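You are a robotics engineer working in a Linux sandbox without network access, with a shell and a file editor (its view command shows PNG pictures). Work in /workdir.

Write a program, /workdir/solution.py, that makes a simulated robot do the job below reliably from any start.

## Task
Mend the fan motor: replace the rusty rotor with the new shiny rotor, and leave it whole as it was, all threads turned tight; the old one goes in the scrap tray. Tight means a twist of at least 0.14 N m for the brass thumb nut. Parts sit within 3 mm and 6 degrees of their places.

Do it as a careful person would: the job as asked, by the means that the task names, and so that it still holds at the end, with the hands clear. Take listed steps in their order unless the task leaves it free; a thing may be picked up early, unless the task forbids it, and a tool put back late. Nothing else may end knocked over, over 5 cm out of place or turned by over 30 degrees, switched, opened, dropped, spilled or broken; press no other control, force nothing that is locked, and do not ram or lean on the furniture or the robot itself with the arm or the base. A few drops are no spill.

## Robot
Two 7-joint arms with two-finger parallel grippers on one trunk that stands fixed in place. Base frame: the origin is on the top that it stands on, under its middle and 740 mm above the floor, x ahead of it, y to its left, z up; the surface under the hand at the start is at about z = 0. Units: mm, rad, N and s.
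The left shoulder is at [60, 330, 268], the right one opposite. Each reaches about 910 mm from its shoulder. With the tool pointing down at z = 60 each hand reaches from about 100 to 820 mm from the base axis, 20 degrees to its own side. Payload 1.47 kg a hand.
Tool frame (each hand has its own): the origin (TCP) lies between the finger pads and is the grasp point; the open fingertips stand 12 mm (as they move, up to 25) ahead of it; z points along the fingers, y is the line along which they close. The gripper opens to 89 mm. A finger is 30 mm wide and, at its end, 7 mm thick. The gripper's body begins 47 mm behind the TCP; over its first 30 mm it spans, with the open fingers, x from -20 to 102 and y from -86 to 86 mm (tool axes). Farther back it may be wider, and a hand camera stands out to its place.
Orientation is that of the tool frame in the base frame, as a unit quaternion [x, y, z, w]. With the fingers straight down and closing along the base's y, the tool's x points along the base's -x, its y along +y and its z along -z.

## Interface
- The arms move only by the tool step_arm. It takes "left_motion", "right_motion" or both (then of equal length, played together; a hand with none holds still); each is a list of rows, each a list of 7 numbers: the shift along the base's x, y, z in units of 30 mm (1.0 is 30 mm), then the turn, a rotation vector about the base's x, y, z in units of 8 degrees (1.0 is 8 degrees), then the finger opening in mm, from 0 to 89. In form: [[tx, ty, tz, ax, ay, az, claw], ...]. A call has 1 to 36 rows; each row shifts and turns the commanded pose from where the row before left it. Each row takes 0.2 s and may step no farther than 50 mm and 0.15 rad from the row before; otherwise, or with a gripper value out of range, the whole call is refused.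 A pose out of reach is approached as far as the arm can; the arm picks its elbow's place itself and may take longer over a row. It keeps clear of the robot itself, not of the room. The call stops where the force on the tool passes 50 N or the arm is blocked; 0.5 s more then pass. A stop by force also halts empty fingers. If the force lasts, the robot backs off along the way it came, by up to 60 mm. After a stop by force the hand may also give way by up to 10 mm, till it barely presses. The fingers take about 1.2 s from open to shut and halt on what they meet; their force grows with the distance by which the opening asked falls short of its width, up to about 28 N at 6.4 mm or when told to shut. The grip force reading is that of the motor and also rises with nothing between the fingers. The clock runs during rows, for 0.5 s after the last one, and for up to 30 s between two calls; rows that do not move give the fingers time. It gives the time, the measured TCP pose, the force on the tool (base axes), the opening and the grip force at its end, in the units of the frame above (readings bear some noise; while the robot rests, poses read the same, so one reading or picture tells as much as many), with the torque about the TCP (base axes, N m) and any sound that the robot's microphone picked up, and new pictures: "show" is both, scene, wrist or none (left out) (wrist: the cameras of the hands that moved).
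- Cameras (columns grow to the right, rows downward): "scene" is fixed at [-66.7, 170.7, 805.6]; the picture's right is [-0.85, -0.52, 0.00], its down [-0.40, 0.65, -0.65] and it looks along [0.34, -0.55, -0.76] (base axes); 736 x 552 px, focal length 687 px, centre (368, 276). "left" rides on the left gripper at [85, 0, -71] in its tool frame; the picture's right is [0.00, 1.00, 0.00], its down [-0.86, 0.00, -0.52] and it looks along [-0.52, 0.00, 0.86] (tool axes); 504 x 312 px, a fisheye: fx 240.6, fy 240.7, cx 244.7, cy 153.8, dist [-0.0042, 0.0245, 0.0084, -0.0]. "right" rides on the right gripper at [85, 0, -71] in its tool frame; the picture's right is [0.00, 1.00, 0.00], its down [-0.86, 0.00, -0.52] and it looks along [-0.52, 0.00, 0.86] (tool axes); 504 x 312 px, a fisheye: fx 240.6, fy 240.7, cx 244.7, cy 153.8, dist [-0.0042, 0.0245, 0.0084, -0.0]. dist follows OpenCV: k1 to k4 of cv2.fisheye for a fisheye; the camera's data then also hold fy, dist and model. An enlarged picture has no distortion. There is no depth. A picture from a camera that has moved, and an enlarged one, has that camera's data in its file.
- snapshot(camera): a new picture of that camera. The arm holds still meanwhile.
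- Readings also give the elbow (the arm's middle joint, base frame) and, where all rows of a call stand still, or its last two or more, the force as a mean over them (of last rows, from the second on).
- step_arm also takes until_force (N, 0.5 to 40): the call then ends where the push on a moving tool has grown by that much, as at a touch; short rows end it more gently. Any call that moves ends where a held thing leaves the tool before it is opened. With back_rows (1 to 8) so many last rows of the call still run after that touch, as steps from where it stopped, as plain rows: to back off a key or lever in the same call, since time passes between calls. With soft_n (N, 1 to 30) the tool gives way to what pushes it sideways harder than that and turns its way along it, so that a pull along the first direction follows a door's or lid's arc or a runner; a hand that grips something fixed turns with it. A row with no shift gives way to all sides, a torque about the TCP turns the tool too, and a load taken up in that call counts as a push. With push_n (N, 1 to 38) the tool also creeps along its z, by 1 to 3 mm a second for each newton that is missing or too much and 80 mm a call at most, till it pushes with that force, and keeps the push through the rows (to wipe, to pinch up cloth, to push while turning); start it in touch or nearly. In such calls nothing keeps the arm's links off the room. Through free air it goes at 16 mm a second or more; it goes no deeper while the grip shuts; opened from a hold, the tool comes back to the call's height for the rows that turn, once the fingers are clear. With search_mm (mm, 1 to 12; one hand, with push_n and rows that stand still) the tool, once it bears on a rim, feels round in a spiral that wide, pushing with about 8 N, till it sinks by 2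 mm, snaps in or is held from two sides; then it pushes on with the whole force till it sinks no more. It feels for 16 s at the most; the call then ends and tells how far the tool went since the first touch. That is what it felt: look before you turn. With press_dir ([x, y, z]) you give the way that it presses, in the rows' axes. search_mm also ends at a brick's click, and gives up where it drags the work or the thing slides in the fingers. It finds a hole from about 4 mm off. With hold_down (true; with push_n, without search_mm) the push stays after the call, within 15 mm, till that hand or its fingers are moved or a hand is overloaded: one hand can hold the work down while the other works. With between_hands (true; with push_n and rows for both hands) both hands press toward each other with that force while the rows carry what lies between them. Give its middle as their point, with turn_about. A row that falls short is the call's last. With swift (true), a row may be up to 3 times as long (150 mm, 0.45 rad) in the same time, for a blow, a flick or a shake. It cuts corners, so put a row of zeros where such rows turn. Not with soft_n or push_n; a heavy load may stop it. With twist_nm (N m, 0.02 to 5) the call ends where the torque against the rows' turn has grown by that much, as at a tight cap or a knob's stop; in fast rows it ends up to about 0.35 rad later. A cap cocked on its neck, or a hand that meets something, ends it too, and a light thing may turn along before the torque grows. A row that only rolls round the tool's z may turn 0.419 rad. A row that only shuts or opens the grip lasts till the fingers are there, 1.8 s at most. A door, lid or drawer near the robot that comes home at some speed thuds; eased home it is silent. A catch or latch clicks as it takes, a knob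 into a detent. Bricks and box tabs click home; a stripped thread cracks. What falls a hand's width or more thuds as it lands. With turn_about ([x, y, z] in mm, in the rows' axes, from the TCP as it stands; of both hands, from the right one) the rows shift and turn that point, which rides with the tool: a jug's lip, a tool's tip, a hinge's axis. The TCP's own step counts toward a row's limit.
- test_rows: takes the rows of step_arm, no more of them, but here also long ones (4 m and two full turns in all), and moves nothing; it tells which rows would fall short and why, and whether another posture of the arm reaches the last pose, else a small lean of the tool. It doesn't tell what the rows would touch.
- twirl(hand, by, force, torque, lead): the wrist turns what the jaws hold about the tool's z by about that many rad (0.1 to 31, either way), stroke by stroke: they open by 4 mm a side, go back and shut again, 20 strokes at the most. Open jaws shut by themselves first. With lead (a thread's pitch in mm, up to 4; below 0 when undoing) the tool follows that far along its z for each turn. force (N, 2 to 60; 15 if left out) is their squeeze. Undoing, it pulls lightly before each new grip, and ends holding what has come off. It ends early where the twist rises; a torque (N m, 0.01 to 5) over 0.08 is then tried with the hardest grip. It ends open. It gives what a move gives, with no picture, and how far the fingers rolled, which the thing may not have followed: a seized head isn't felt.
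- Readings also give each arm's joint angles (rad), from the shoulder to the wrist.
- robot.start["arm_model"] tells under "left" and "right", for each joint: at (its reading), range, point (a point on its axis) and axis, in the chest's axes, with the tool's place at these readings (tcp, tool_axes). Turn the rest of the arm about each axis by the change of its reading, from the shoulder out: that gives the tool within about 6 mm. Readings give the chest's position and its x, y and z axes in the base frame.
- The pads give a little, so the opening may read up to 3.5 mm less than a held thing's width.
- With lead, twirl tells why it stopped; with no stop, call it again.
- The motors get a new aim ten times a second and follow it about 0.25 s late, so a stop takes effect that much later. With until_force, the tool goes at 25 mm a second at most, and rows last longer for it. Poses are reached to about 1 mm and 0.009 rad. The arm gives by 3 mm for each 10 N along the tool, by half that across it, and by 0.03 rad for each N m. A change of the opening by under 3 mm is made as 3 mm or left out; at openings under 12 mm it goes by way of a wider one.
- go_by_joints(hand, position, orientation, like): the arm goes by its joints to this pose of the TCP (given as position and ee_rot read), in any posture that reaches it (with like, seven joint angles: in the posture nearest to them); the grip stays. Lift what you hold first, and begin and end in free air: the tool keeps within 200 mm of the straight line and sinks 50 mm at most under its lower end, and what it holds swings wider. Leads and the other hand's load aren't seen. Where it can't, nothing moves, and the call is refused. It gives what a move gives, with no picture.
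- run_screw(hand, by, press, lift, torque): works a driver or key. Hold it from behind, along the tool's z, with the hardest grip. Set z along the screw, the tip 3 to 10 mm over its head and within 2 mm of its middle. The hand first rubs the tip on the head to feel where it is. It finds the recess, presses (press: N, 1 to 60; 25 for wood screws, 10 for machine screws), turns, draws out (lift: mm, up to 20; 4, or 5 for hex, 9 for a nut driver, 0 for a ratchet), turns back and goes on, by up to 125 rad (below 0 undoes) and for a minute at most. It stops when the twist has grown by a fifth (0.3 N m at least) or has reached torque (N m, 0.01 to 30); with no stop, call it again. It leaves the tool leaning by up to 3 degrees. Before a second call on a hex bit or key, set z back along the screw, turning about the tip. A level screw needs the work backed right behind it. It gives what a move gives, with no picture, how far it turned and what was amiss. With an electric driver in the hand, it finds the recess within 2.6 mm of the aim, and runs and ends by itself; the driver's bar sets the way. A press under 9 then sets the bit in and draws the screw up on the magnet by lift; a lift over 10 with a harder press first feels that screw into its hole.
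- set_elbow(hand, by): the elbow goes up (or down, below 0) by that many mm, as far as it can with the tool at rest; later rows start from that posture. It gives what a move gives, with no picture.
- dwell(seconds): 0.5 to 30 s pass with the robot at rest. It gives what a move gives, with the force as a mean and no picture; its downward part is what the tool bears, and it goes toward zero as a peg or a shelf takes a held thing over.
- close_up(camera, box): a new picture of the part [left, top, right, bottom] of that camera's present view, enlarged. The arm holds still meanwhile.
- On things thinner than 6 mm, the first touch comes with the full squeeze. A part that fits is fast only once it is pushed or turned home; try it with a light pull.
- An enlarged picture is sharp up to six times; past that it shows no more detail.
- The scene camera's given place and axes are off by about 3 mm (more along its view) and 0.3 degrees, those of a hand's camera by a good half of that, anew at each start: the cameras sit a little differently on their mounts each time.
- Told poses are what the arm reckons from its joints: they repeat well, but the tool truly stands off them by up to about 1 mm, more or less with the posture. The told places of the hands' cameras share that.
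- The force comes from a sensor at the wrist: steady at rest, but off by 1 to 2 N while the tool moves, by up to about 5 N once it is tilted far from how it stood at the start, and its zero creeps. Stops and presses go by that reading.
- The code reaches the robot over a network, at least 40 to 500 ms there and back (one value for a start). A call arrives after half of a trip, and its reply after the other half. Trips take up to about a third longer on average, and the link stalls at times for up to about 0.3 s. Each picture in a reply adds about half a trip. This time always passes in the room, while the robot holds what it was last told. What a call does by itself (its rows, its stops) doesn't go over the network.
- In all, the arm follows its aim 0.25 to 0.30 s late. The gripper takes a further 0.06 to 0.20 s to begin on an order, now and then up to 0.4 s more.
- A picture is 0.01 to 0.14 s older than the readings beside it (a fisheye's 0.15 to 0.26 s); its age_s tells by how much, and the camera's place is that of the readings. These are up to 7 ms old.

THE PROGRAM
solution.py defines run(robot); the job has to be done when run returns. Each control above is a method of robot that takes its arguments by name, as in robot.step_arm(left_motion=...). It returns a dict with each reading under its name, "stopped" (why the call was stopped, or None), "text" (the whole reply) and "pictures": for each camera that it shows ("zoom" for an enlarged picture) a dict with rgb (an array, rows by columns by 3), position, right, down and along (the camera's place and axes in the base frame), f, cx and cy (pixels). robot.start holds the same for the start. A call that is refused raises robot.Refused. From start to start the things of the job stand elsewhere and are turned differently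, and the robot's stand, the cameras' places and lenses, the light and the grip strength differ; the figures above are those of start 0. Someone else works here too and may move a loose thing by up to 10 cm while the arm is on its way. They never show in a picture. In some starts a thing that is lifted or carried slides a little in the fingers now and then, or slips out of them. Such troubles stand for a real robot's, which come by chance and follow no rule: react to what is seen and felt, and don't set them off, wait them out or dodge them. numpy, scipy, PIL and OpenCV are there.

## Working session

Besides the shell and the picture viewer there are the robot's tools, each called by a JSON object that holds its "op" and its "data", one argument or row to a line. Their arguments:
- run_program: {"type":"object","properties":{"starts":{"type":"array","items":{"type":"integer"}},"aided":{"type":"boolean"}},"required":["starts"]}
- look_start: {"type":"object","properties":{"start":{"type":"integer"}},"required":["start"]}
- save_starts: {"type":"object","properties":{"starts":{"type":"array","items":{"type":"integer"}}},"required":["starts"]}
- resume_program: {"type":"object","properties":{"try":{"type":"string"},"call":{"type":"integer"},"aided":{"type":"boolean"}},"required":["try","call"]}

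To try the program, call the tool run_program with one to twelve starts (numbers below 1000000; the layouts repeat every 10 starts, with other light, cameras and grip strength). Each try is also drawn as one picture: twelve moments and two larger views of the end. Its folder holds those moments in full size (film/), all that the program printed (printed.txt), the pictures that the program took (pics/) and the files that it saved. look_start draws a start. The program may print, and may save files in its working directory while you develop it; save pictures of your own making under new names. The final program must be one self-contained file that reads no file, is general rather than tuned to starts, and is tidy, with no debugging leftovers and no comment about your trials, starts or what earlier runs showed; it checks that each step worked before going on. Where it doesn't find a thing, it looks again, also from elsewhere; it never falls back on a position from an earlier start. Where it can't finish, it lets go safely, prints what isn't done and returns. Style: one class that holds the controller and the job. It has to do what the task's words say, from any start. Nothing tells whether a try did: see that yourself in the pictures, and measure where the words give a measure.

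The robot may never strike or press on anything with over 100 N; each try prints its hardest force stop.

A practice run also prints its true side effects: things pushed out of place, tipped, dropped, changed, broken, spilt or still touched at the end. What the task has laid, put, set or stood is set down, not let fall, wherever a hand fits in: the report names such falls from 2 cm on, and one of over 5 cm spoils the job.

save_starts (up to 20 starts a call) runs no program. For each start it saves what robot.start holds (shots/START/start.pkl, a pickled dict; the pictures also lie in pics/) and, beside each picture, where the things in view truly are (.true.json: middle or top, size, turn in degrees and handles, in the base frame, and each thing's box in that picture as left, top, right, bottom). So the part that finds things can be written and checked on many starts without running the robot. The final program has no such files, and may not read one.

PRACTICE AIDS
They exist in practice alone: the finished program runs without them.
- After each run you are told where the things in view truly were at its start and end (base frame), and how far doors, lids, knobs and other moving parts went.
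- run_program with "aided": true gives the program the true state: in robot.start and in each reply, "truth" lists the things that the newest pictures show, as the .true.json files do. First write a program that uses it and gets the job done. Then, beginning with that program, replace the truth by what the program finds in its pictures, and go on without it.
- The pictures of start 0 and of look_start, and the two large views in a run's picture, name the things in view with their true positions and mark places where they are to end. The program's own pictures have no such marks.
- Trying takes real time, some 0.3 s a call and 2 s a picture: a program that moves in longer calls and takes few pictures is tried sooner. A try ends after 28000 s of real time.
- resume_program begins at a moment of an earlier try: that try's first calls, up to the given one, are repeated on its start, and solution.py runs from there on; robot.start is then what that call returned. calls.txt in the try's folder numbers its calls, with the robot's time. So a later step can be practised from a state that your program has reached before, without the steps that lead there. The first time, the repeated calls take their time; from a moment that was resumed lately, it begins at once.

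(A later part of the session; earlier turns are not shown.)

```bash
cd /workdir && sed -n 420,860p src/main.py
```

```text
            if reply['stopped']:
                return True
        return False

    def move(self, place, rot=None, pace=45, **guards):
        """Goes straight to a pose; tells whether it was stopped."""
        shift, rotvec = place - self.aim[0], np.zeros(3) if rot is None else rotvec_of(rot @ self.aim[1].T)
        count = int(max(np.linalg.norm(shift) / pace, np.linalg.norm(rotvec) / 0.14)) + 1
        return self.play([self.row(shift / count, rotvec / count)] * count, **guards)

    def reach(self, place, rot=None, pace=45):
        """Goes to a pose through free air, and makes sure that it is there."""
        if self.move(place, rot, pace) or np.linalg.norm(self.pose()[0] - place) > 4:
            raise RuntimeError('the hand cannot get to a place')

    def feel_down(self, height, force):
        """Goes down to this height at most; tells whether it touched something."""
        return self.move(at_height(self.aim[0], height), pace=4, until_force=force)

    def rise(self, height):
        if self.aim[0][2] < height - 2:
            self.move(at_height(self.aim[0], height), pace=35)

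    def roll_to(self, heading):
        degrees = wrap(heading - self.outward(self.aim[0])) - self.twist()
        if abs(degrees) > 8:
            self.play(self.roll_rows(degrees))

    def in_reach(self, *poses):
        """Tells whether the arm can go through these poses from where it is."""
        rows, (here, facing) = [], self.aim
        for place, rot in poses:
            rows.append(self.row(place - here, rotvec_of(rot @ facing.T)))
            here, facing = place, rot
        return 'every row is in reach' in self.robot.test_rows(**{f'{self.hand}_motion': rows})['text']

    def can_get_to(self, tcp, facing):
        """Tells whether the arm can swing over a pose, turn to it and come down to it."""
        ends = [(self.outward(place), apart(place, self.shoulder())) for place in (self.aim[0], self.nearest_to(tcp))]
        arc = [(self.shoulder() + yawed(outward) @ [radius, 0, self.TRAVEL_HEIGHT], pointing_down(outward))
               for outward, radius in np.linspace(*ends, 4)]
        turns = [(arc[-1][0], rot) for rot in (pointing_down(yaw_of(facing)), facing)]
        return abs(wrap(yaw_of(facing) - self.outward(tcp))) < 150 and self.in_reach(*arc, *turns, (tcp, facing))

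    def posture(self, place, rot):
        """Joint angles for a pose, with the elbow in the upright plane through shoulder and tool."""
        model, chest = self.robot.start['arm_model'][self.hand], self.robot.start['chest position']

        def miss(angles):
            spin, shift = np.eye(3), np.array(chest, float)
            for axis, point, told, angle in zip(model['axis'], model['point'], model['at'], angles):
                joint = turn(np.multiply(axis, angle - told))
                spin, shift = spin @ joint, shift + spin @ (point - joint @ point)
            return np.r_[(spin @ model['tcp'] + shift - place) / 100,
                         rotvec_of(spin @ np.transpose(model['tool_axes']) @ rot.T), 0.01 * angles[2]]

        low, high = np.transpose(model['range'])
        outward = self.outward(place)
        guess = [np.radians(outward), -0.3, 0, 2.2, 0, 1.3, np.radians(wrap(outward - yaw_of(rot)))]
        return least_squares(miss, np.clip(guess, low + 0.03, high - 0.03), bounds=(low + 0.02, high - 0.02)).x

    def nearest_to(self, place):
        """The place nearest to this one that arm and wall allow for a hand that is high up and points down."""
        if self.wall:
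            place = place + self.wall[1][:, 1] * max(self.HAND_RADIUS - self.off_wall(place), 0)
        radius = apart(place, self.shoulder())
        return place + yawed(self.outward(place))[:, 0] * (np.clip(radius, *self.ARM_RANGE) - radius)

    def swing(self, place):
        """Goes by the joints to a place, or as near as it can, and ends with the camera outward."""
        place = self.nearest_to(place)
        rot = pointing_down(self.outward(place))
        try:
            self.note(self.robot.go_by_joints(
                hand=self.hand, position=place.tolist(), orientation=Rotation.from_matrix(rot).as_quat().tolist(),
                like=self.posture(place, rot).tolist()))
        except self.robot.Refused:
            self.roll_to(self.outward(self.aim[0]))
            self.move(place, rot, pace=30)

    def route(self, start, end):
        """Places to swing through, so that the hand does not sweep out over what stands behind the work."""
        ends, shoulder = np.array([start, end]), self.shoulder()
        radius = max(apart(ends.mean(0), shoulder), 230)
        if apart(ends, shoulder).mean() < radius + 35:
            return [end]
        via = shoulder + radius * yawed(self.outward(ends.mean(0)))[:, 0]
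        return self.route(start, via) + self.route(via, end)

    def travel(self, place, height=TRAVEL_HEIGHT):
        """Goes high over a place."""
        self.rise(min(height, self.TRAVEL_HEIGHT))
        for stop in self.route(self.aim[0], place) if height <= self.TRAVEL_HEIGHT else [place]:
            self.swing(at_height(stop, height))

    def park(self, hand, aside=0):
        """Puts a hand high up before its shoulder; an elbow that stands far out is drawn in first."""
        self.use(hand)
        if abs(self.reading('elbow')[1]) > abs(self.shoulder()[1]) + 70:
            self.note(self.robot.set_elbow(hand=hand, by=120))
        self.travel(self.shoulder() + [300, aside, 0], 420)

    # ---- looking

    def come_to_rest(self):
        """Pictures are older than the readings, so they are true only once the arm has stood a while."""
        if not self.steady:
            self.note(self.robot.dwell(seconds=0.5), self.aim)
            self.steady = True

    def snapshot(self):
        self.come_to_rest()
        return make_view(self.robot.snapshot(camera=self.hand)['pictures'][self.hand], self.mount)

    def look(self, point, size):
        """An enlarged picture of a region of this size about the point."""
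        self.come_to_rest()
        start, (here, facing) = self.robot.start, self.pose()
        start_rot = Rotation.from_quat(start[f'{self.hand}_ee_rot']).as_matrix()
        point = start[f'{self.hand}_position'] + start_rot @ facing.T @ (point - here)
        view = make_view(start['pictures'][self.hand], self.mount)
        limit = np.array(view.rgb.shape[1::-1])
        half = np.clip(size / 2 * view.cam['f'] / np.linalg.norm(point - view.eye), 42, limit[1] / 2)
        middle = np.clip(project(view, point), half, limit - half)
        corners = [int(round(c)) for c in (*(middle - half), *(middle + half))]
        return make_view(self.robot.close_up(camera=self.hand, box=corners)['pictures']['zoom'], self.mount)

    def find_flat(self, view, shape, centre, reach, period, least):
        """The pose of a large thing on the table, or None."""
        place, rot, score = search(view, shape, at_height(centre, 0), reach, 4, np.arange(0, period, 4))
        return fit([view], shape, place, rot, (8, 8, 0, 0, 0, 0.1), 8)[:2] if score > least else None

    def follow(self, name, shape, pose, size, period, least):
        """Goes over a large thing and measures its pose anew, wherever nearby it has got to."""
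        place, rot = pose
        for aside in ((0, 0, 0), (0, 0, 0), (40, 60, 0), (0, 0, 0), (40, -60, 0), (0, 0, 0)):
            self.travel(place + aside)
            if not any(aside):
                found = fit([self.look(place, size)], shape, place, rot, (4, 4, 0, 0, 0, 0.05), 6)
                if found[3] > least and apart(found[0], place) < 8:
                    return found[:2]
                least = max(least - 0.08, 0.45)
            found = self.find_flat(self.snapshot(), shape, place, 150, period, 0.55)
            if found:
                place, rot = found[0], yawed(yaw_of(rot) + wrap(yaw_of(found[1]) - yaw_of(rot), period))
        raise RuntimeError(f'the {name} is not to be seen')

    def visit_motor(self):
        self.motor = self.follow('motor', PLATE, self.motor, 210, 180, 0.55)

    def visit_rest(self):
        before, self.rest = self.rest, self.follow('parts rest', REST, self.rest, 300, 90, 0.55)
        for part in self.loose_parts():
            if outside(before, REST_HALF, part.place) < 0:
                part.place = self.rest[0] + self.rest[1] @ before[1].T @ (part.place - before[0])

    def visit_tray(self):
        self.tray = self.follow('scrap tray', TRAY, self.tray, 260, 180, 0.7)

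    def seat_of(self, part):
        """Where the part belongs in the motor as it now stands."""
        return self.motor[0] + self.motor[1] @ part.seat[0], self.motor[1] @ part.seat[1]

    def remember_seat(self, part):
        if not part.handled:
            part.seat = self.motor[1].T @ (part.place - self.motor[0]), self.motor[1].T @ part.rot

    def survey(self):
        """Finds motor, rest, tray and wall from both hands, and gives the job to the hand nearer the motor."""
        views = {}
        for hand in ('left', 'right'):
            self.park(hand)
        for hand in ('left', 'right'):
            self.use(hand)
            views[hand] = self.snapshot()
        place = best_of(search(view, PLATE, np.array([240.0, 0, 0]), (160, 600), 4, np.arange(0, 180, 4))
                        for view in views.values())[0]
        working, idle = sorted(views, key=lambda hand: apart(self.shoulder(hand), place))
        self.use(working)
        view = views[working]
        for aside in (0, 100, 200, None):
            middle = at_height((240, place[1]), 0)
            self.motor = self.motor or self.find_flat(view, PLATE, middle, (160, 450), 180, 0.55)
            self.rest = self.rest or self.find_flat(view, REST, middle, (160, 450), 90, 0.7)
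            self.tray = self.tray or self.find_flat(view, TRAY, middle, (160, 450), 180, 0.7)
            if self.motor and self.rest and self.tray:
                break
            if aside is None:
                raise RuntimeError('motor, parts rest and tray are not all to be seen')
            self.travel(self.shoulder() * [1, 1 - aside / 330, 0] + [260, 0, 0], 450)
            view = self.snapshot()
        self.travel(self.shoulder() + [420, 0, 0], 420)
        self.clutter = clutter([*views.values(), self.snapshot()], (320, self.motor[0][1]), (340, 760))
        beyond = at_height((300, self.tray[0][1] - 400), 0)
        self.wall = search(views['right'], WALL_SEAM, beyond, (0, 250), 4, np.arange(-12, 12, 0.5))[:2]
        side = np.sign(self.shoulder(idle)[1])
        if side * self.rest[0][1] > 40:
            self.park(idle, self.rest[0][1])
        self.use(working)

    def calibrate(self):
        """Measures the camera's mount and the motor together, from three headings."""
        for _ in range(3):
            place, rot = self.motor
            self.travel(place, 230)
            views = []
            for twist in (0, -75, 75):
                self.roll_to(self.outward(place) + twist)
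                views.append(self.look(at_height(place, 70), 210))
            near = yaw_of(rot) + np.arange(-12, 13, 2)
            guesses = [search(view, MOTOR, place, 25, 1.5, near) for view in views]
            place, rot = np.mean([guess[0] for guess in guesses], 0), guesses[0][1]
            place, rot, mount, share = fit(views, MOTOR, place, rot, (3, 3, 0, 0, 0, 0.05), 4,
                                           (2, 2, 2.5, 0.005, 0.005, 0.005))
            if share > 0.6:
                break
            self.visit_motor()
        else:
            raise RuntimeError('the motor is not recognised')
        self.motor, self.mount = (place, rot), mount
        for nut, x in zip(self.nuts, (STUD_OFFSET, -STUD_OFFSET)):
            nut.seat = np.array([x, 0, NUT_SEAT]), np.eye(3)
        for part, z in ((self.cover, COVER_SEAT), (self.spacer, SPACER_SEAT)):
            part.seat = z * UP, np.eye(3)

    def study_rest(self):
        """Finds the shiny rotor and the two sockets, which stand in corners of the rest."""
        for twist in (0, 60, -60):
            self.visit_rest()
            place, rot = self.rest
            self.roll_to(self.outward(place) + twist)
            view = self.look(at_height(place, 40), 260)
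            corners = [place + rot @ [x, y, 0] for x in (-SOCKET_OFFSET, SOCKET_OFFSET)
                       for y in (-SOCKET_OFFSET, SOCKET_OFFSET)]
            full = best_of(search(view, ROTOR, corner + SOCKET_SEAT * UP, 8, 1.5) for corner in corners)
            empty = best_of(search(view, SOCKET, corner, 6, 1) for corner in corners if apart(corner, full[0]) > 20)
            if full[2] > 0.5:
                self.new_rotor.place, self.new_rotor.in_motor = full[0], False
                self.sockets = [rot.T @ (at_height(found[0], SOCKET_SEAT) - place) for found in (full, empty)]
                return
        raise RuntimeError('the shiny rotor is not to be seen')

    def plan_spots(self):
        """Keeps a spot free for each part that comes off, clear of other things and of the table behind them."""
        strange = (apart(self.clutter, self.motor[0]) > 120) & (outside(self.tray, TRAY_HALF, self.clutter) > 35)
        seen = self.clutter[strange & (outside(self.rest, REST_HALF, self.clutter) > 15)]
        self.clutter = np.vstack([seen, *(seen[seen[:, 0] > 340] + [behind, 0, 0] for behind in (48, 96))])
        self.visit_tray()
        for part in (self.cover, self.spacer, *self.nuts):
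            self.choose_spot(part)

    # ---- room for the parts and the hand

    def loose_parts(self, besides=None):
        return [part for part in self.parts if not (part.in_motor or part is besides or part is self.held)]

    def loose_discs(self, besides):
        """The loose parts as upright cylinders: place, radius, top."""
        return [(part.place + x * part.rot[:, 0], radius, part.place[2] + top) for part in self.loose_parts(besides)
                for x, radius, _, top in (part.discs[:1] if part.tilt else part.discs)]

    def motor_top(self):
        return at_height(self.motor[0], NUT_SEAT if self.cover.in_motor else COVER_SEAT + 1)

    def socket_places(self):
        return [self.rest[0] + self.rest[1] @ socket for socket in self.sockets]

    def floor_at(self, places):
        floors = [((socket, self.rest[1]), 5, SOCKET_SEAT) for socket in self.socket_places()]
        floors += [(self.rest, REST_HALF, REST_TOP), (self.motor, PLATE_HALF, PLATE_TOP),
                   (self.tray, TRAY_HALF, TRAY_FLOOR)]
        return np.max([top * (outside(pose, half, places) < 0) for pose, half, top in floors], 0)

    def off_wall(self, places):
        return (places - self.wall[0]) @ self.wall[1][:, 1]

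    def leeway(self, places):
        """How far places on the table lie inside the area where the hand works freely."""
        own, other = apart(places, self.shoulder()), apart(places, self.shoulder() * [1, -1, 1])
        return np.min([np.maximum(own - 215, -60), self.ARM_RANGE[1] - own, other - 245, apart(places, (0, 0)) - 115,
                       places[..., 0] - 70, 500 - places[..., 0], self.off_wall(places) - self.HAND_RADIUS], 0)

    def obstacles(self, part, spots=True):
        """What stands around, other than the part, as upright cylinders: x, y, radius, top."""
        motor, rot = self.motor
        things = [(motor, 40, self.motor_top()[2] - 3), ((25, 0), 55, 400)]
        things += [(motor, 8, SHAFT_TOP) for rotor in self.rotors if rotor.in_motor]
        things += [(motor + x * rot[:, 0], 11, NUT_SEAT + 15) for x in (-STUD_OFFSET, STUD_OFFSET)]
        things += [(self.shoulder(hand), 70, 400) for hand in ('left', 'right')]
        things += [(socket, 14, 30) for socket in self.socket_places()]
        things += [(self.wall[0] - 5000 * self.wall[1][:, 1], 5030, 900), *self.loose_discs(part)]
        things += [(other.spot, other.radius, other.spot[2] + other.discs[0][3]) for other in self.parts
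                   if spots and other is not part and other.spot is not None and not other.handled]
        return np.array([[place[0], place[1], radius, top] for place, radius, top in things])

    def hidden(self, part, eye, places):
        """Tells at which of these places something that stands around would hide the part from the eye."""
        things, places = self.obstacles(part, spots=False), places[..., None, :] + 5 * UP
        ray = eye - places
        nearest = np.sum((things[:, :2] - places[..., :2]) * ray[..., :2], -1) / (apart(eye, places) ** 2 + 1)
        over = (things[:, 3] - places[..., 2]) / ray[..., 2]
        gaps = apart(places + np.clip(nearest, 0, over)[..., None] * ray, things) - things[:, 2]
        return np.any((over > 0) & (gaps < 2), -1)

    def hand_room(self, part, grips):
        """For each grip (place, turn, opening) at a part, the least gap to whatever reaches up to the hand."""
        things, strange = self.obstacles(part), KDTree(self.clutter[:, :2])
        tops = np.r_[things[:, 3] + 3, PLATE_TOP, REST_TOP, TRAY_RIM + 3]
        for tcp, rot, opening in grips:
            points = tcp + hand_points(opening) @ rot.T
            gaps = np.c_[apart(points[:, None], things) - things[:, 2], outside(self.motor, PLATE_HALF, points),
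                         outside(self.rest, REST_HALF, points), np.abs(outside(self.tray, TRAY_HALF, points) + 2) - 4]
            off_clutter = strange.query(points[:, :2])[0]
            yield np.min(gaps[points[:, 2:] < tops], initial=off_clutter.min() - 20 * np.mean(off_clutter < 5) ** 0.5)

    def best_grip(self, part, grips, wanted, least=-22):
        """Of the untried grips in reach, the first with the wanted gap round it, or else the roomiest; or None."""
        grips = [grip for grip in grips if not any(
            apart(grip[0], tcp) < 8 and angle_between(grip[1], facing) < 20 for tcp, facing in self.blocked)]
        rooms = np.minimum(list(self.hand_room(part, grips)), wanted)
        return next((grips[k] for k in np.argsort(-rooms, kind='stable')
                     if rooms[k] > least and self.can_get_to(*grips[k][:2])), None)

    def upright_grip(self, part, place, least):
        """A grip from straight above at the part as it would stand at this place, or None."""
        facings = [pointing_down(self.outward(place) + twist) for twist in self.TWISTS]
        return self.best_grip(part, [(place + part.grip * UP, facing, part.opening) for facing in facings], 14, least)

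    def free_spots(self, part):
        """Places on the rest or the table that have room all round and are well in reach, best first."""
        grid = level_grid((280, round(self.motor[0][1], -1), 0), (20, 70), 10).reshape(-1, 3)
        grid = grid[(apart(grid, self.rest[0]) < 430) | (apart(grid, self.tray[0]) < 260)]
        edge, leeway = outside(self.rest, REST_HALF, grid), self.leeway(grid)
        radius = max(part.radius, part.height / 2 - 15 if part.tilt else 0)
        room = np.min([outside(self.motor, PLATE_HALF, grid), outside(self.tray, TRAY_HALF, grid),
                       np.where(edge < 0, 10 - edge + radius - part.discs[0][1], edge),
                       KDTree(self.clutter).query(grid)[0] + radius - 60,
                       *(apart(grid, thing) - thing[2] for thing in self.obstacles(part))], 0) - radius
        shows_well = (edge < 0) & (part.shape is not NUT)
        merit = np.minimum(leeway, 80) + np.minimum(room, 40) + 40 * shows_well - 0.1 * apart(grid, self.rest[0])
        if part.spot is not None:
            merit += 200 * (apart(grid, part.spot) < 5)
        grid[:, 2] = self.floor_at(grid)
        usable = (leeway > 5) & (room > 20) & (grid[:, 0] > 120 * part.stray)
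        return grid[usable][np.argsort(-merit[usable])]

    def choose_spot(self, part):
        """Settles where the part is to wait, and gives the grip at it there."""
        for place in self.free_spots(part)[::4]:
            if grip := self.upright_grip(part, place, 12):
                part.spot = place
                return grip
        raise RuntimeError(f'there is no room to put the {part.name} down')

    # ---- handling

    def sight(self, part, reach):
        """Measures the part's pose from near by; tells whether it is there."""
        view = self.look(part.place + part.shape[:, 2].mean() * UP, 2 * part.radius + 2 * reach + 20)
        is_cover = part is self.cover
        yaws = yaw_of(part.rot) + (np.arange(-90, 90, 3) if is_cover else np.zeros(1))
        place, rot, score = search(view, part.shape, part.place, reach, 0.8, yaws)
        place, rot, _, share = fit([view], part.shape, place, rot, (2, 2, 0, 0, 0, 0.05 * is_cover), 2)
        if score < (0.7 if part in self.rotors else 0.4) or share < 0.35 or score + share < 0.95:
            return False
        part.place, part.rot = place, rot
        return True

    def sight_stray(self, part, reach, tilts):
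        """Seeks the part in each of these tilts; tells whether it is there."""
        size, outward = max(part.height, 2 * part.radius), self.outward(part.place)
        view = self.look(part.place + part.radius * UP, 1.5 * size + 2 * reach + 20)
        ray, hidden = part.place - view.eye, partial(self.hidden, part, view.eye)
        ways = [(tilt, outward + twist) for tilt in tilts
                for twist in np.arange(0, 360, min(400 / size, 10) if tilt % 180 else 360)]
        place, _, score, tilt, yaw = best_of(
            (*search(view, outline(part, *way, ray), part.place, reach, 0.35 + size / 80, ruled_out=hidden), *way)
            for way in ways)
        if score < 0.68:
            return False
        floor = self.floor_at(place) if place[2] < TRAY_RIM else place[2]
        part.place = at_height(place + ray * (floor - place[2]) / ray[2], floor)
        part.rot, part.tilt, part.stray = yawed(yaw), tilt, True
        return True

    def candidates(self, part):
        """Yields the places that may hold a loose part: where it was last, then what a look round shows."""
        def ruled_out(places):
            return np.any([self.leeway(places) < -85, KDTree(self.clutter[:, :2]).query(places[..., :2])[0] < 6,
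                           self.hidden(part, view.eye, places), *(apart(places, place) < 15 for place in tried)], 0)

        yield part.place
        self.visit_rest()
        yield part.place
        last, tried = at_height(part.place, 5), []
        if part is self.cover:
            shape, step, yaws = COVER, 1.5, yaw_of(part.rot) + np.arange(-90, 90, 4)
        elif part in self.rotors:
            shape, step, yaws = outline(part, 90, 0, UP), 2.5, range(0, 360, 4)
        else:
            shape, step, yaws = ring(0.9 * part.radius + 1, part.radius, part.colour), part.radius / 4, (0,)
        around = [np.array([x, last[1] + y, 5]) for y in sorted(range(-675, 676, 150), key=abs) for x in (170, 320)]
        around = [place for place in around if self.leeway(place) > -75 and apart(self.clutter, place).min() > 25]
        perches = [self.motor_top()] if part.tilts else []
        for lookout in (last, *perches, *around):
            self.travel(lookout)
            view, on_motor = self.look(lookout, 400), lookout[2] > TRAY_RIM
            for _ in range(3):
                place, part.rot, score = search(view, shape, lookout, 36 if on_motor else 150, step, yaws, ruled_out)
                if score < (0.55 if part is self.spacer else 0.42):
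                    break
                yield place if on_motor else at_height(place, self.floor_at(place))
                tried.append(place)

    def locate(self, part):
        """Brings the hand over a loose part, wherever it has got to; tells whether it was found."""
        for place in self.candidates(part):
            part.place, part.tilt = place, 0
            self.travel(place)
            if not part.stray and self.sight(part, 12) or part.tilts and self.sight_stray(part, 22, part.tilts):
                return True
        return False

    def close_on(self, part, grip=None):
        """Lowers the open fingers round the part and shuts them; tells whether they hold it."""
        tcp, facing, opening = grip or (part.place + part.grip * UP, pointing_down(yaw_of(self.aim[1])), part.opening)
        self.claw = opening
        self.reach(at_height(tcp, self.aim[0][2]), facing)
        if self.move(tcp, until_force=4) and not (grip and self.aim[0][2] < tcp[2] + 1.3 * part.radius):
            self.blocked.append((tcp, facing))
            return False
        self.play([self.claw_row(0), self.row()])
        if not self.gripping(part):
            self.play([self.claw_row(opening)])
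            self.blocked.append((tcp, facing))
            return False
        here, facing = self.pose()
        self.held, self.hold = part, (facing.T @ (part.place - here) * [1, 0, 1], facing.T @ part.rot)
        part.handled = True
        return True
```

```bash
cd /workdir && sed -n 860,1360p src/main.py
```

```text
    def release(self):
        part, self.held = self.held, None
        here, facing = self.pose()
        part.place, part.rot = here + facing @ self.hold[0], yawed(yaw_of(facing @ self.hold[1]))
        self.play([self.claw_row(float(self.reading('opening')) + part.opening - part.width), self.row()])

    def lift(self, distance):
        """Draws the held part straight up, and fails if it sticks."""
        part, height = self.held, self.aim[0][2] + distance
        for _ in range(3):
            if not self.move(at_height(self.aim[0], height), until_force=9):
                return
        self.release()
        raise RuntimeError(f'the {part.name} sticks')

    def feel_shaft(self):
        """How far over its seat the rotor in the motor stands, by a touch with shut fingers; None if there is none."""
        seated, self.claw = at_height(self.seat_of(self.cover)[0], SHAFT_TOP + self.FINGERS), self.new_rotor.opening
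        self.reach(seated + 30 * UP)
        self.play([self.claw_row(0)])
        touched, height = self.feel_down(seated[2] - 8, 3), self.aim[0][2] - seated[2]
        self.reach(seated + 30 * UP)
        return height if touched else None

    def take_from_motor(self, part):
        """Draws a part off the motor's axis, if it is there; one that fell back may stand higher than its seat."""
        raised = 0
        for attempt in range(3):
            self.visit_motor()
            if part.handled and part in self.rotors and (raised := self.feel_shaft()) is None:
                return
            part.place, part.rot = self.seat_of(part)
            part.place[2] += raised
            self.claw = part.opening
            self.reach(at_height(part.place, self.LOOK_HEIGHT + raised))
            if part not in self.rotors and not self.sight(part, 4) and not attempt:
                continue
            self.remember_seat(part)
            if self.close_on(part):
                return self.lift(part.entry + 5)
            if part.handled:
                raised += self.aim[0][2] - part.place[2] - part.grip + 3

    def try_to_take(self, part):
        """Takes a part that has been located; a stray one is only set right."""
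        if part.stray:
            return (self.rescue_rotor if part in self.rotors else self.rescue)(part)
        if not (grip := self.upright_grip(part, part.place, 0 if part.bore else -22)):
            part.stray = part.bore > 0
            return
        tcp, facing, self.claw = grip
        self.roll_to(yaw_of(facing))
        self.reach(at_height(tcp, self.LOOK_HEIGHT), facing)
        if self.move(part.place + (part.height + 40) * UP, until_force=5):
            self.blocked.append((tcp, facing))
        elif self.sight(part, 5) and self.close_on(part):
            self.lift(25)

    def make_room(self, part, place):
        """Finds the other loose parts round a place anew; a free hand takes away a larger one that is in the way."""
        for other in self.loose_parts(part):
            if other not in self.rotors and apart(other.place, place) < 200 and self.locate(other):
                if not self.held and other.radius > part.radius and apart(other.place, place) < other.radius + 15:
                    self.take_off(other)

    def pick_up(self, part):
        """Takes a part from the rest or the table."""
        for _ in range(14):
            if not self.locate(part):
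                raise RuntimeError(f'the {part.name} is not to be seen')
            hindrances = len(self.blocked)
            self.try_to_take(part)
            if self.held:
                return
            if len(self.blocked) > hindrances:
                self.make_room(part, part.place)
        raise RuntimeError(f'the {part.name} cannot be picked up')

    def take_out(self, part):
        """Gets the part into the hand if it is in the motor."""
        if part.in_motor:
            (self.unscrew if part.shape is NUT else self.take_from_motor)(part)
            part.in_motor, part.place = False, at_height(part.place, PLATE_TOP)

    def put_aside(self, part):
        """Sets the held part down: a rotor in a socket, any other on a free spot."""
        for _ in range(3):
            if part in self.rotors or outside(self.rest, REST_HALF, part.spot) < part.radius + 110:
                self.visit_rest()
            if part in self.rotors:
                socket = self.socket_places()[self.rotors.index(part)]
                if self.insert(part, socket, (-8, 15)):
                    part.place = socket
                    return
                continue
            tcp, facing, _ = self.choose_spot(part)
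            self.travel(tcp)
            self.roll_to(yaw_of(facing))
            self.reach(tcp + 45 * UP, facing, pace=35)
            if self.feel_down(tcp[2] - 15, 2.5) and self.pose()[0][2] < tcp[2] + 12:
                self.release()
                part.place[2] = part.spot[2]
                return self.rise(self.TRAVEL_HEIGHT)
            self.clutter = np.vstack([self.clutter, at_height(tcp, 0)])
            self.make_room(part, tcp)
        raise RuntimeError(f'the {part.name} cannot be set down')

    def take_off(self, part):
        self.take_out(part)
        if not self.held:
            self.pick_up(part)
        self.put_aside(part)

    def sight_in_hand(self):
        """Measures how the held part is turned; gives how far it seems to have slid between the fingers."""
        part, (here, facing) = self.held, self.pose()
        part.place = gripped = here + facing @ self.hold[0]
        part.rot = yawed(yaw_of(facing @ self.hold[1]))
        self.sight(part, 6)
        self.hold = self.hold[0], facing.T @ part.rot
        return apart(part.place, gripped)

    def allow_for_slide(self):
        """Measures how far down between the fingers the held rotor now hangs."""
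        here, facing = self.pose()
        foot = here + facing @ self.hold[0]
        view = self.look(foot + ROTOR_CORE * UP, 90)
        place, _, score = best_of(search(view, ROTOR, foot - slide * UP, 2.4, 0.8) for slide in range(0, 36, 2))
        if score > 0.45:
            self.hold[0][2] += max(foot[2] - place[2] - 4, 0)

    def square_cover(self, clear):
        """Turns the held cover so that its ears are over the studs, at this height of the hand or above it."""
        self.sight_in_hand()
        error, depth = wrap(yaw_of(self.seat_of(self.cover)[1] @ self.cover.rot.T), 60), clear - self.aim[0][2]
        if abs(error) > (3 if depth > 10 else 1):
            self.lift(max(depth, 0))
            self.play(self.roll_rows(error))

    def insert(self, part, seat, depths):
        """Lowers the held part toward a seat and lets go if it bears within depths over it; tells whether it did."""
        if part.shape is NUT and self.sight_in_hand() > 2:
            return False
        if part is self.new_rotor:
            self.allow_for_slide()
        heading = yaw_of(self.seat_of(part)[1] @ self.hold[1].T) if part is self.cover else self.outward(seat)
        facing = pointing_down(heading)
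        tcp, short = seat - facing @ self.hold[0], np.inf
        self.roll_to(heading)
        self.reach(at_height(tcp, self.TRAVEL_HEIGHT - 5), facing)
        self.reach(tcp + (part.entry + 15) * UP)
        for width in (3, 3, 0) if part.shape is NUT else (3, 4, 6, 0):
            if part is self.cover:
                self.square_cover(tcp[2] + 18)
            self.feel_down(tcp[2] + depths[0] - 3, 4)
            short, before = self.pose()[0][2] - tcp[2], short
            if depths[0] < short < depths[1] and apart(self.pose()[0], tcp) < (4.5 if part.shape is NUT else 9):
                self.release()
                self.move(at_height(self.aim[0], self.LOOK_HEIGHT), pace=20)
                return True
            if short < depths[1] or not width:
                break
            if short > before - 1:
                self.lift(2)
                self.move(at_height(tcp, self.aim[0][2]), facing, until_force=6)
            self.play([self.row()] * 2, push_n=4, search_mm=width)
            self.move(self.aim[0] + 0.5 * UP)
        self.lift(part.entry + 15 - short)
        return False

    def is_seated(self, part):
        """Checks a part that is in the motor: the rotor by its height, the cover by its ears."""
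        if part is self.new_rotor:
            raised = self.feel_shaft()
            return raised is not None and abs(raised) < 3
        if part is self.cover:
            place, rot = part.place, part.rot = self.seat_of(part)
            return self.sight(part, 4) and apart(part.place, place) < 2.5 and abs(yaw_of(part.rot @ rot.T)) < 4
        return True

    def put_on(self, part):
        """Sets a part into its seat; a nut only onto the start of its thread."""
        for _ in range(5):
            if part.in_motor:
                self.take_off(part)
            self.pick_up(part)
            for _ in range(2):
                self.visit_motor()
                part.in_motor = self.insert(part, self.seat_of(part)[0], (2.5, 6.2) if part.shape is NUT else (-8, 8))
                if part.in_motor:
                    break
            else:
                self.put_aside(part)
            if part.in_motor and self.is_seated(part):
                return
        raise RuntimeError(f'the {part.name} does not go on')

    # ---- parts that have fallen

    def recover(self):
        """Frees the fingers after a slip, and notes where to look for the part first."""
        part, self.held, (here, facing) = self.held, None, self.pose()
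        self.play([self.claw_row(part.opening), self.row()])
        self.straighten()
        part.place, part.rot = at_height(here, self.floor_at(here)), yawed(yaw_of(facing @ self.hold[1]))
        part.in_motor, part.tilt, part.stray = apart(here, self.seat_of(part)[0]) < 40, 0, part.bore > 0

    def straighten(self):
        """Takes the hand up, and out of any lean."""
        self.rise(self.TRAVEL_HEIGHT)
        self.move(self.aim[0], pointing_down(yaw_of(self.aim[1])))

    def hover(self, tcp, facing, opening):
        """Brings the hand from above to a little over a grip."""
        self.claw = 0 if self.held else opening
        self.travel(tcp)
        self.roll_to(yaw_of(facing))
        self.reach(self.aim[0], facing)
        self.move(tcp + 45 * UP, until_force=8)

    def stray_grip(self, part, twists, alongs=(0,), leans=LEANS):
        """A grip at a stray part, with one of these twists against it and at one of these places along it; or None."""
        depth, grips = min(part.radius - 2, 12), []
        for along, twist, (lean, x) in product(alongs, twists, leans):
            facing = pointing_down(yaw_of(part.rot) + twist, lean)
            ahead = self.FINGERS + (depth - 15 * abs(facing[2, 0]) - x * facing[2, 0]) / facing[2, 2]
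            grips.append((part.place + part.radius * UP + along * part.rot[:, 0] - facing @ (x, 0, ahead), facing,
                          part.opening if along else max(part.opening, 2.7 * part.radius)))
        return self.best_grip(part, grips, 2)

    def rescue(self, part):
        """Brings a stray nut or spacer a step nearer to standing upright in the open."""
        if not (grip := self.stray_grip(part, (0, 180, 90, -90, 60, -60, 120, -120, 30, -30, 150, -150))):
            return
        self.hover(*grip)
        if not (part.tilt % 180 or self.sight_stray(part, 6, [tilt for tilt in part.tilts if not tilt % 180])):
            self.blocked.append(grip[:2])
        elif not part.tilt and part.place[2] in (0, REST_TOP) and self.upright_grip(part, part.place, 1):
            part.stray = False
        elif self.close_on(part, grip):
            toward = np.cos(np.radians(yaw_of(grip[1]) - yaw_of(part.rot)))
            top_rises = part.tilt == 180 or (abs(toward) if part is self.spacer else toward) > 0.95
            self.lay_down(part, min(lean_of(grip[1]) + part.tilt * top_rises, 66))
        self.straighten()

    def rescue_rotor(self, rotor):
        """Lays a stray rotor down level; from there the shiny one is taken by its shaft and stood on its foot."""
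        level = rotor is self.new_rotor and rotor.spot is not None and apart(rotor.place, rotor.spot) < 20
        raising = level and self.stray_grip(rotor, [0], [50], self.LEANS[1:2])
        if not (grip := raising or self.stray_grip(rotor, (0, 180), (0, 50, 70), self.LEANS[:3])):
            return
        self.hover(*grip)
        if self.close_on(rotor, grip) and raising:
            rotor.tilt, rotor.spot = 0, None
            self.lay_down(rotor, 65, rotor.radius - ROTOR_CORE)
            rotor.stray = False
        elif self.held:
            self.lay_down(rotor, lean_of(grip[1]), rotor.height / 2 - ROTOR_CORE)
            rotor.spot = rotor.place
        self.straighten()

    def lay_down(self, part, lean, along=0):
        """Lets the held part down with the hand leaned: the rusty rotor in the tray, any other on a free spot.

        The point that lies this far along the part from its thickest disc comes over the spot.
        """
        thickest = self.hold[0] + part.radius * self.hold[1][:, 2]
        point, opening = thickest + along * self.hold[1][:, 0], int(self.reading('opening')) + 15
        self.lift(25)
        self.straighten()
        if part is self.old_rotor:
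            self.visit_tray()
            plans = [(at_height(self.tray[0], TRAY_FLOOR), pointing_down(yaw_of(self.tray[1]) + flip, lean))
                     for flip in (0, 180)]
        else:
            plans = [(spot, pointing_down(self.outward(spot) + side * twist, lean))
                     for spot, twist, side in product(self.free_spots(part)[::5], (90, 110, 70, 130, 50), (1, -1))]
        grips = [(spot + part.radius * UP - facing @ point, facing, opening) for spot, facing in plans]
        if not (grip := self.best_grip(part, grips, 10, -15)):
            raise RuntimeError(f'there is no room to lay the {part.name} down')
        self.hover(*grip)
        self.feel_down(grip[0][2] - 6, 2.5)
        self.release()
        place = grip[0] + grip[1] @ thickest
        part.place = at_height(place, self.floor_at(place))

    # ---- the nuts

    def stroke_range(self, nut):
        """How far the hand can roll to either side at the nut."""
        tcp, middle = nut.place + nut.grip * UP, self.outward(nut.place)
        for half in (140, 120, 100, 80, 60):
            if self.in_reach(*((tcp, pointing_down(middle + twist)) for twist in (0, -half, 0, half))):
                return half
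        raise RuntimeError(f'the hand cannot turn at the {nut.name}')

    def grip_on_stud(self, nut, height, way):
        """Grips a nut that sits this high over its seat, ready to turn it that way; gives the stroke, or 0."""
        nut.place = on_stud = self.seat_of(nut)[0] + height * UP
        self.claw = nut.opening
        self.reach(at_height(on_stud, self.LOOK_HEIGHT), pointing_down(self.outward(on_stud)), pace=25)
        half = self.stroke_range(nut)
        if not self.sight(nut, 4):
            return 0
        if nut.handled and apart(nut.place, on_stud) > 1.5:
            nut.place = on_stud
        self.remember_seat(nut)
        self.roll_to(self.outward(nut.place) - way * half)
        self.tare()
        return 2 * way * half * self.close_on(nut)

    def stroke(self, nut, degrees, **guards):
        """Turns the nut, leading it along its thread; tells whether the turn was stopped."""
        lead = self.PITCH * degrees / 360 + np.sign(degrees) * self.PRELOAD
        self.held = nut
        return self.play([self.claw_row(0), self.row(lead * UP), *self.roll_rows(degrees), self.row()], **guards)

    def regrip(self, nut, twist):
        """Lets go of the nut, gives way to the side that it pushed to, and rolls to this twist of the wrist."""
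        side_force = at_height(self.load(), 0)
        if np.linalg.norm(side_force) > 4:
            nut.place = nut.place + 0.2 * side_force
        self.held, shift = None, nut.place + nut.grip * UP - self.aim[0]
        self.play([self.claw_row(nut.opening - 2), self.row(shift), *self.roll_rows(twist - self.twist())])
        self.tare()

    def unscrew(self, nut):
        """Turns a nut till it no longer holds the hand down, and lifts it off, if it is on its stud."""
        for _ in range(3):
            self.visit_motor()
            degrees = self.grip_on_stud(nut, 3 * nut.handled, 1)
            if degrees:
                break
        else:
            return
        for _ in range(int(11 * 360 / degrees)):
            self.stroke(nut, degrees)
            nut.place = nut.place + self.PITCH * degrees / 360 * UP
            if self.load()[2] > -1.6 and not self.move(self.aim[0] + 14 * UP, pace=3, until_force=5):
                return
            self.regrip(nut, -degrees / 2)
        raise RuntimeError(f'the {nut.name} does not come off')

    def run_down(self, nut):
        """Turns a nut down from the start of its thread; tells whether it went all the way and is tight."""
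        degrees, turns = self.grip_on_stud(nut, nut.place[2] - NUT_SEAT, -1), 0
        for _ in range(int(13 * 360 / -degrees) if degrees else 0):
            stopped = self.stroke(nut, degrees, twist_nm=0.12)
            gain = (-degrees / 2 - self.twist()) / 360
            turns += gain
            nut.place[2] = max(nut.place[2] - self.PITCH * gain, NUT_SEAT + 1)
            if stopped and turns > 4 and self.tighten(nut):
                return True
            self.regrip(nut, -degrees / 2)
        return False

    def tighten(self, nut):
        """Turns a seated nut on in small steps; tells whether it took well over the twist asked for."""
        self.regrip(nut, 45)
        self.play([self.claw_row(0), self.row()])
        twists = [0]
        while len(twists) < 20 and sorted(twists)[-2:][0] < 1.6 * self.TIGHT:
            self.play(self.roll_rows(-4), twist_nm=0.35)
            twists.append(self.load()[5])
        self.play([self.claw_row(nut.opening), self.row()])
        return sorted(twists)[-2] > 1.3 * self.TIGHT

    def screw_on(self, nut):
        for _ in range(3):
            self.put_on(nut)
            tight = self.run_down(nut)
            self.move(at_height(self.aim[0], self.LOOK_HEIGHT), pace=20)
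            if tight:
                return
        raise RuntimeError(f'the {nut.name} does not get tight')

    # ---- the rusty rotor

    def stand_in_tray(self, rotor):
        """Sets the foot of the held rotor down at one end of the tray, a little aslant; gives the way that it leans."""
        place, rot = self.tray
        plans = [(sign * rot[:, 0], yaw_of(rot) + flip) for sign in (1, -1) for flip in (0, 180)]
        for way, heading in sorted(plans, key=lambda plan: abs(wrap(plan[1] - self.outward(place)))):
            facing = turn(np.cross(UP, way) * np.radians(10)) @ pointing_down(heading)
            start, end = place - 60 * way + TRAY_FLOOR * UP - rotor.grip * facing[:, 2], place + 55 * way + 45 * UP
            path = [at_height(start, 200), start, end, at_height(end, 200)]
            if self.in_reach((self.aim[0], pointing_down(heading)), *((point, facing) for point in path)):
                self.roll_to(heading)
                self.reach(path[0], facing, pace=20)
                self.reach(start + 45 * UP, pace=25)
                if not self.feel_down(start[2] - 20, 1.5) or self.aim[0][2] > start[2] + 36:
                    raise RuntimeError('the floor of the tray is not where it should be')
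                return way
        raise RuntimeError('the tray is out of reach')

    def lean_over(self, way):
        """Leads the top of the standing rotor down an arc, so that it pivots in the pads till it lies on its core."""
        length, lean = self.aim[0][2] - TRAY_FLOOR - 7, np.radians(np.arange(4, 81, 4))
        sin, cos = np.sin(lean), np.cos(lean)
        path = (np.outer(length * sin - np.interp(lean, (1, 1.4), (0, 12)), way)
                + np.outer(np.maximum(length * cos + 4 * sin, (length - 21) * cos + 22 * sin), UP))
        path += self.aim[0] - path[0]
        for _ in range(6):
            ahead = path[np.argmin(np.linalg.norm(path - self.aim[0], axis=1)) + 1:]
            if not self.play([self.row(shift) for shift in np.diff([self.aim[0], *ahead], axis=0)], until_force=12):
                return
            path += 3 * way + UP

    def shows_in_tray(self, rotor):
        """Tells whether the rusty rotor is to be seen in the tray."""
        self.visit_tray()
        for twist in (0, 60, -60):
            self.roll_to(self.outward(self.tray[0]) + twist)
            place, _, score = search(self.look(self.tray[0], 220), LYING_ROTOR, self.tray[0], 80, 2, range(0, 180, 10))
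            if score > 0.35 and outside(self.tray, TRAY_HALF, place) < 0:
                rotor.place, rotor.tilt = place, 90
                return True
        return False

    def scrap(self, rotor):
        """Lays the rotor in the tray, from the motor or from wherever it has fallen."""
        rotor.seat = self.new_rotor.seat = at_height(self.cover.seat[0], ROTOR_SEAT), np.eye(3)
        self.take_out(rotor)
        for _ in range(6):
            if not self.held:
                if not self.locate(rotor):
                    break
                if rotor.spot is not None and outside(self.tray, TRAY_HALF, rotor.place) < 0:
                    return
                self.try_to_take(rotor)
            if self.held:
                self.visit_tray()
                self.lean_over(self.stand_in_tray(rotor))
                self.release()
                self.move(at_height(self.aim[0], 200), pace=25)
                rotor.spot = rotor.place = at_height(self.tray[0], TRAY_FLOOR)
            if rotor.spot is not None and self.shows_in_tray(rotor):
                return
        if not self.shows_in_tray(rotor):
            raise RuntimeError(f'the {rotor.name} does not get into the tray')

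    # ---- the whole job

    def persist(self, step, part):
        """Runs a step, and takes it up again whenever the part slips out of the fingers."""
        for _ in range(8):
            try:
                return step(part)
            except InterruptedError as slip:
                print(slip)
                self.recover()
        raise RuntimeError(f'the {part.name} keeps slipping out of the fingers')

    def let_go(self):
        """Sets down what the hand still holds, where it is if it can go nowhere else, and takes the hand away."""
        with suppress(*self.troubles):
            if self.held and not self.held.stray:
                self.put_aside(self.held)
        with suppress(*self.troubles):
            if self.held:
                self.feel_down(self.FINGERS + 2, 3)
                self.release()
        self.held = None
        self.play([self.claw_row(max(self.claw, self.cover.opening)), self.row()])
        self.rise(self.TRAVEL_HEIGHT)

    def run(self):
        steps = [('take off', self.take_off, part) for part in (*self.nuts, self.cover, self.spacer)]
        steps += [('scrap', self.scrap, self.old_rotor)]
        steps += [('fit', self.put_on, part) for part in (self.new_rotor, self.spacer, self.cover)]
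        steps += [('screw on', self.screw_on, nut) for nut in reversed(self.nuts)]
        try:
            self.survey()
            self.calibrate()
            self.study_rest()
            self.plan_spots()
            while steps:
                self.persist(*steps[0][1:])
                del steps[0]
        except self.troubles as trouble:
            print(f'Stopped: {trouble}. Not done:', ', '.join(f'{verb} the {part.name}' for verb, _, part in steps))
        self.let_go()


def run(robot):
    FanMotorJob(robot).run()
```

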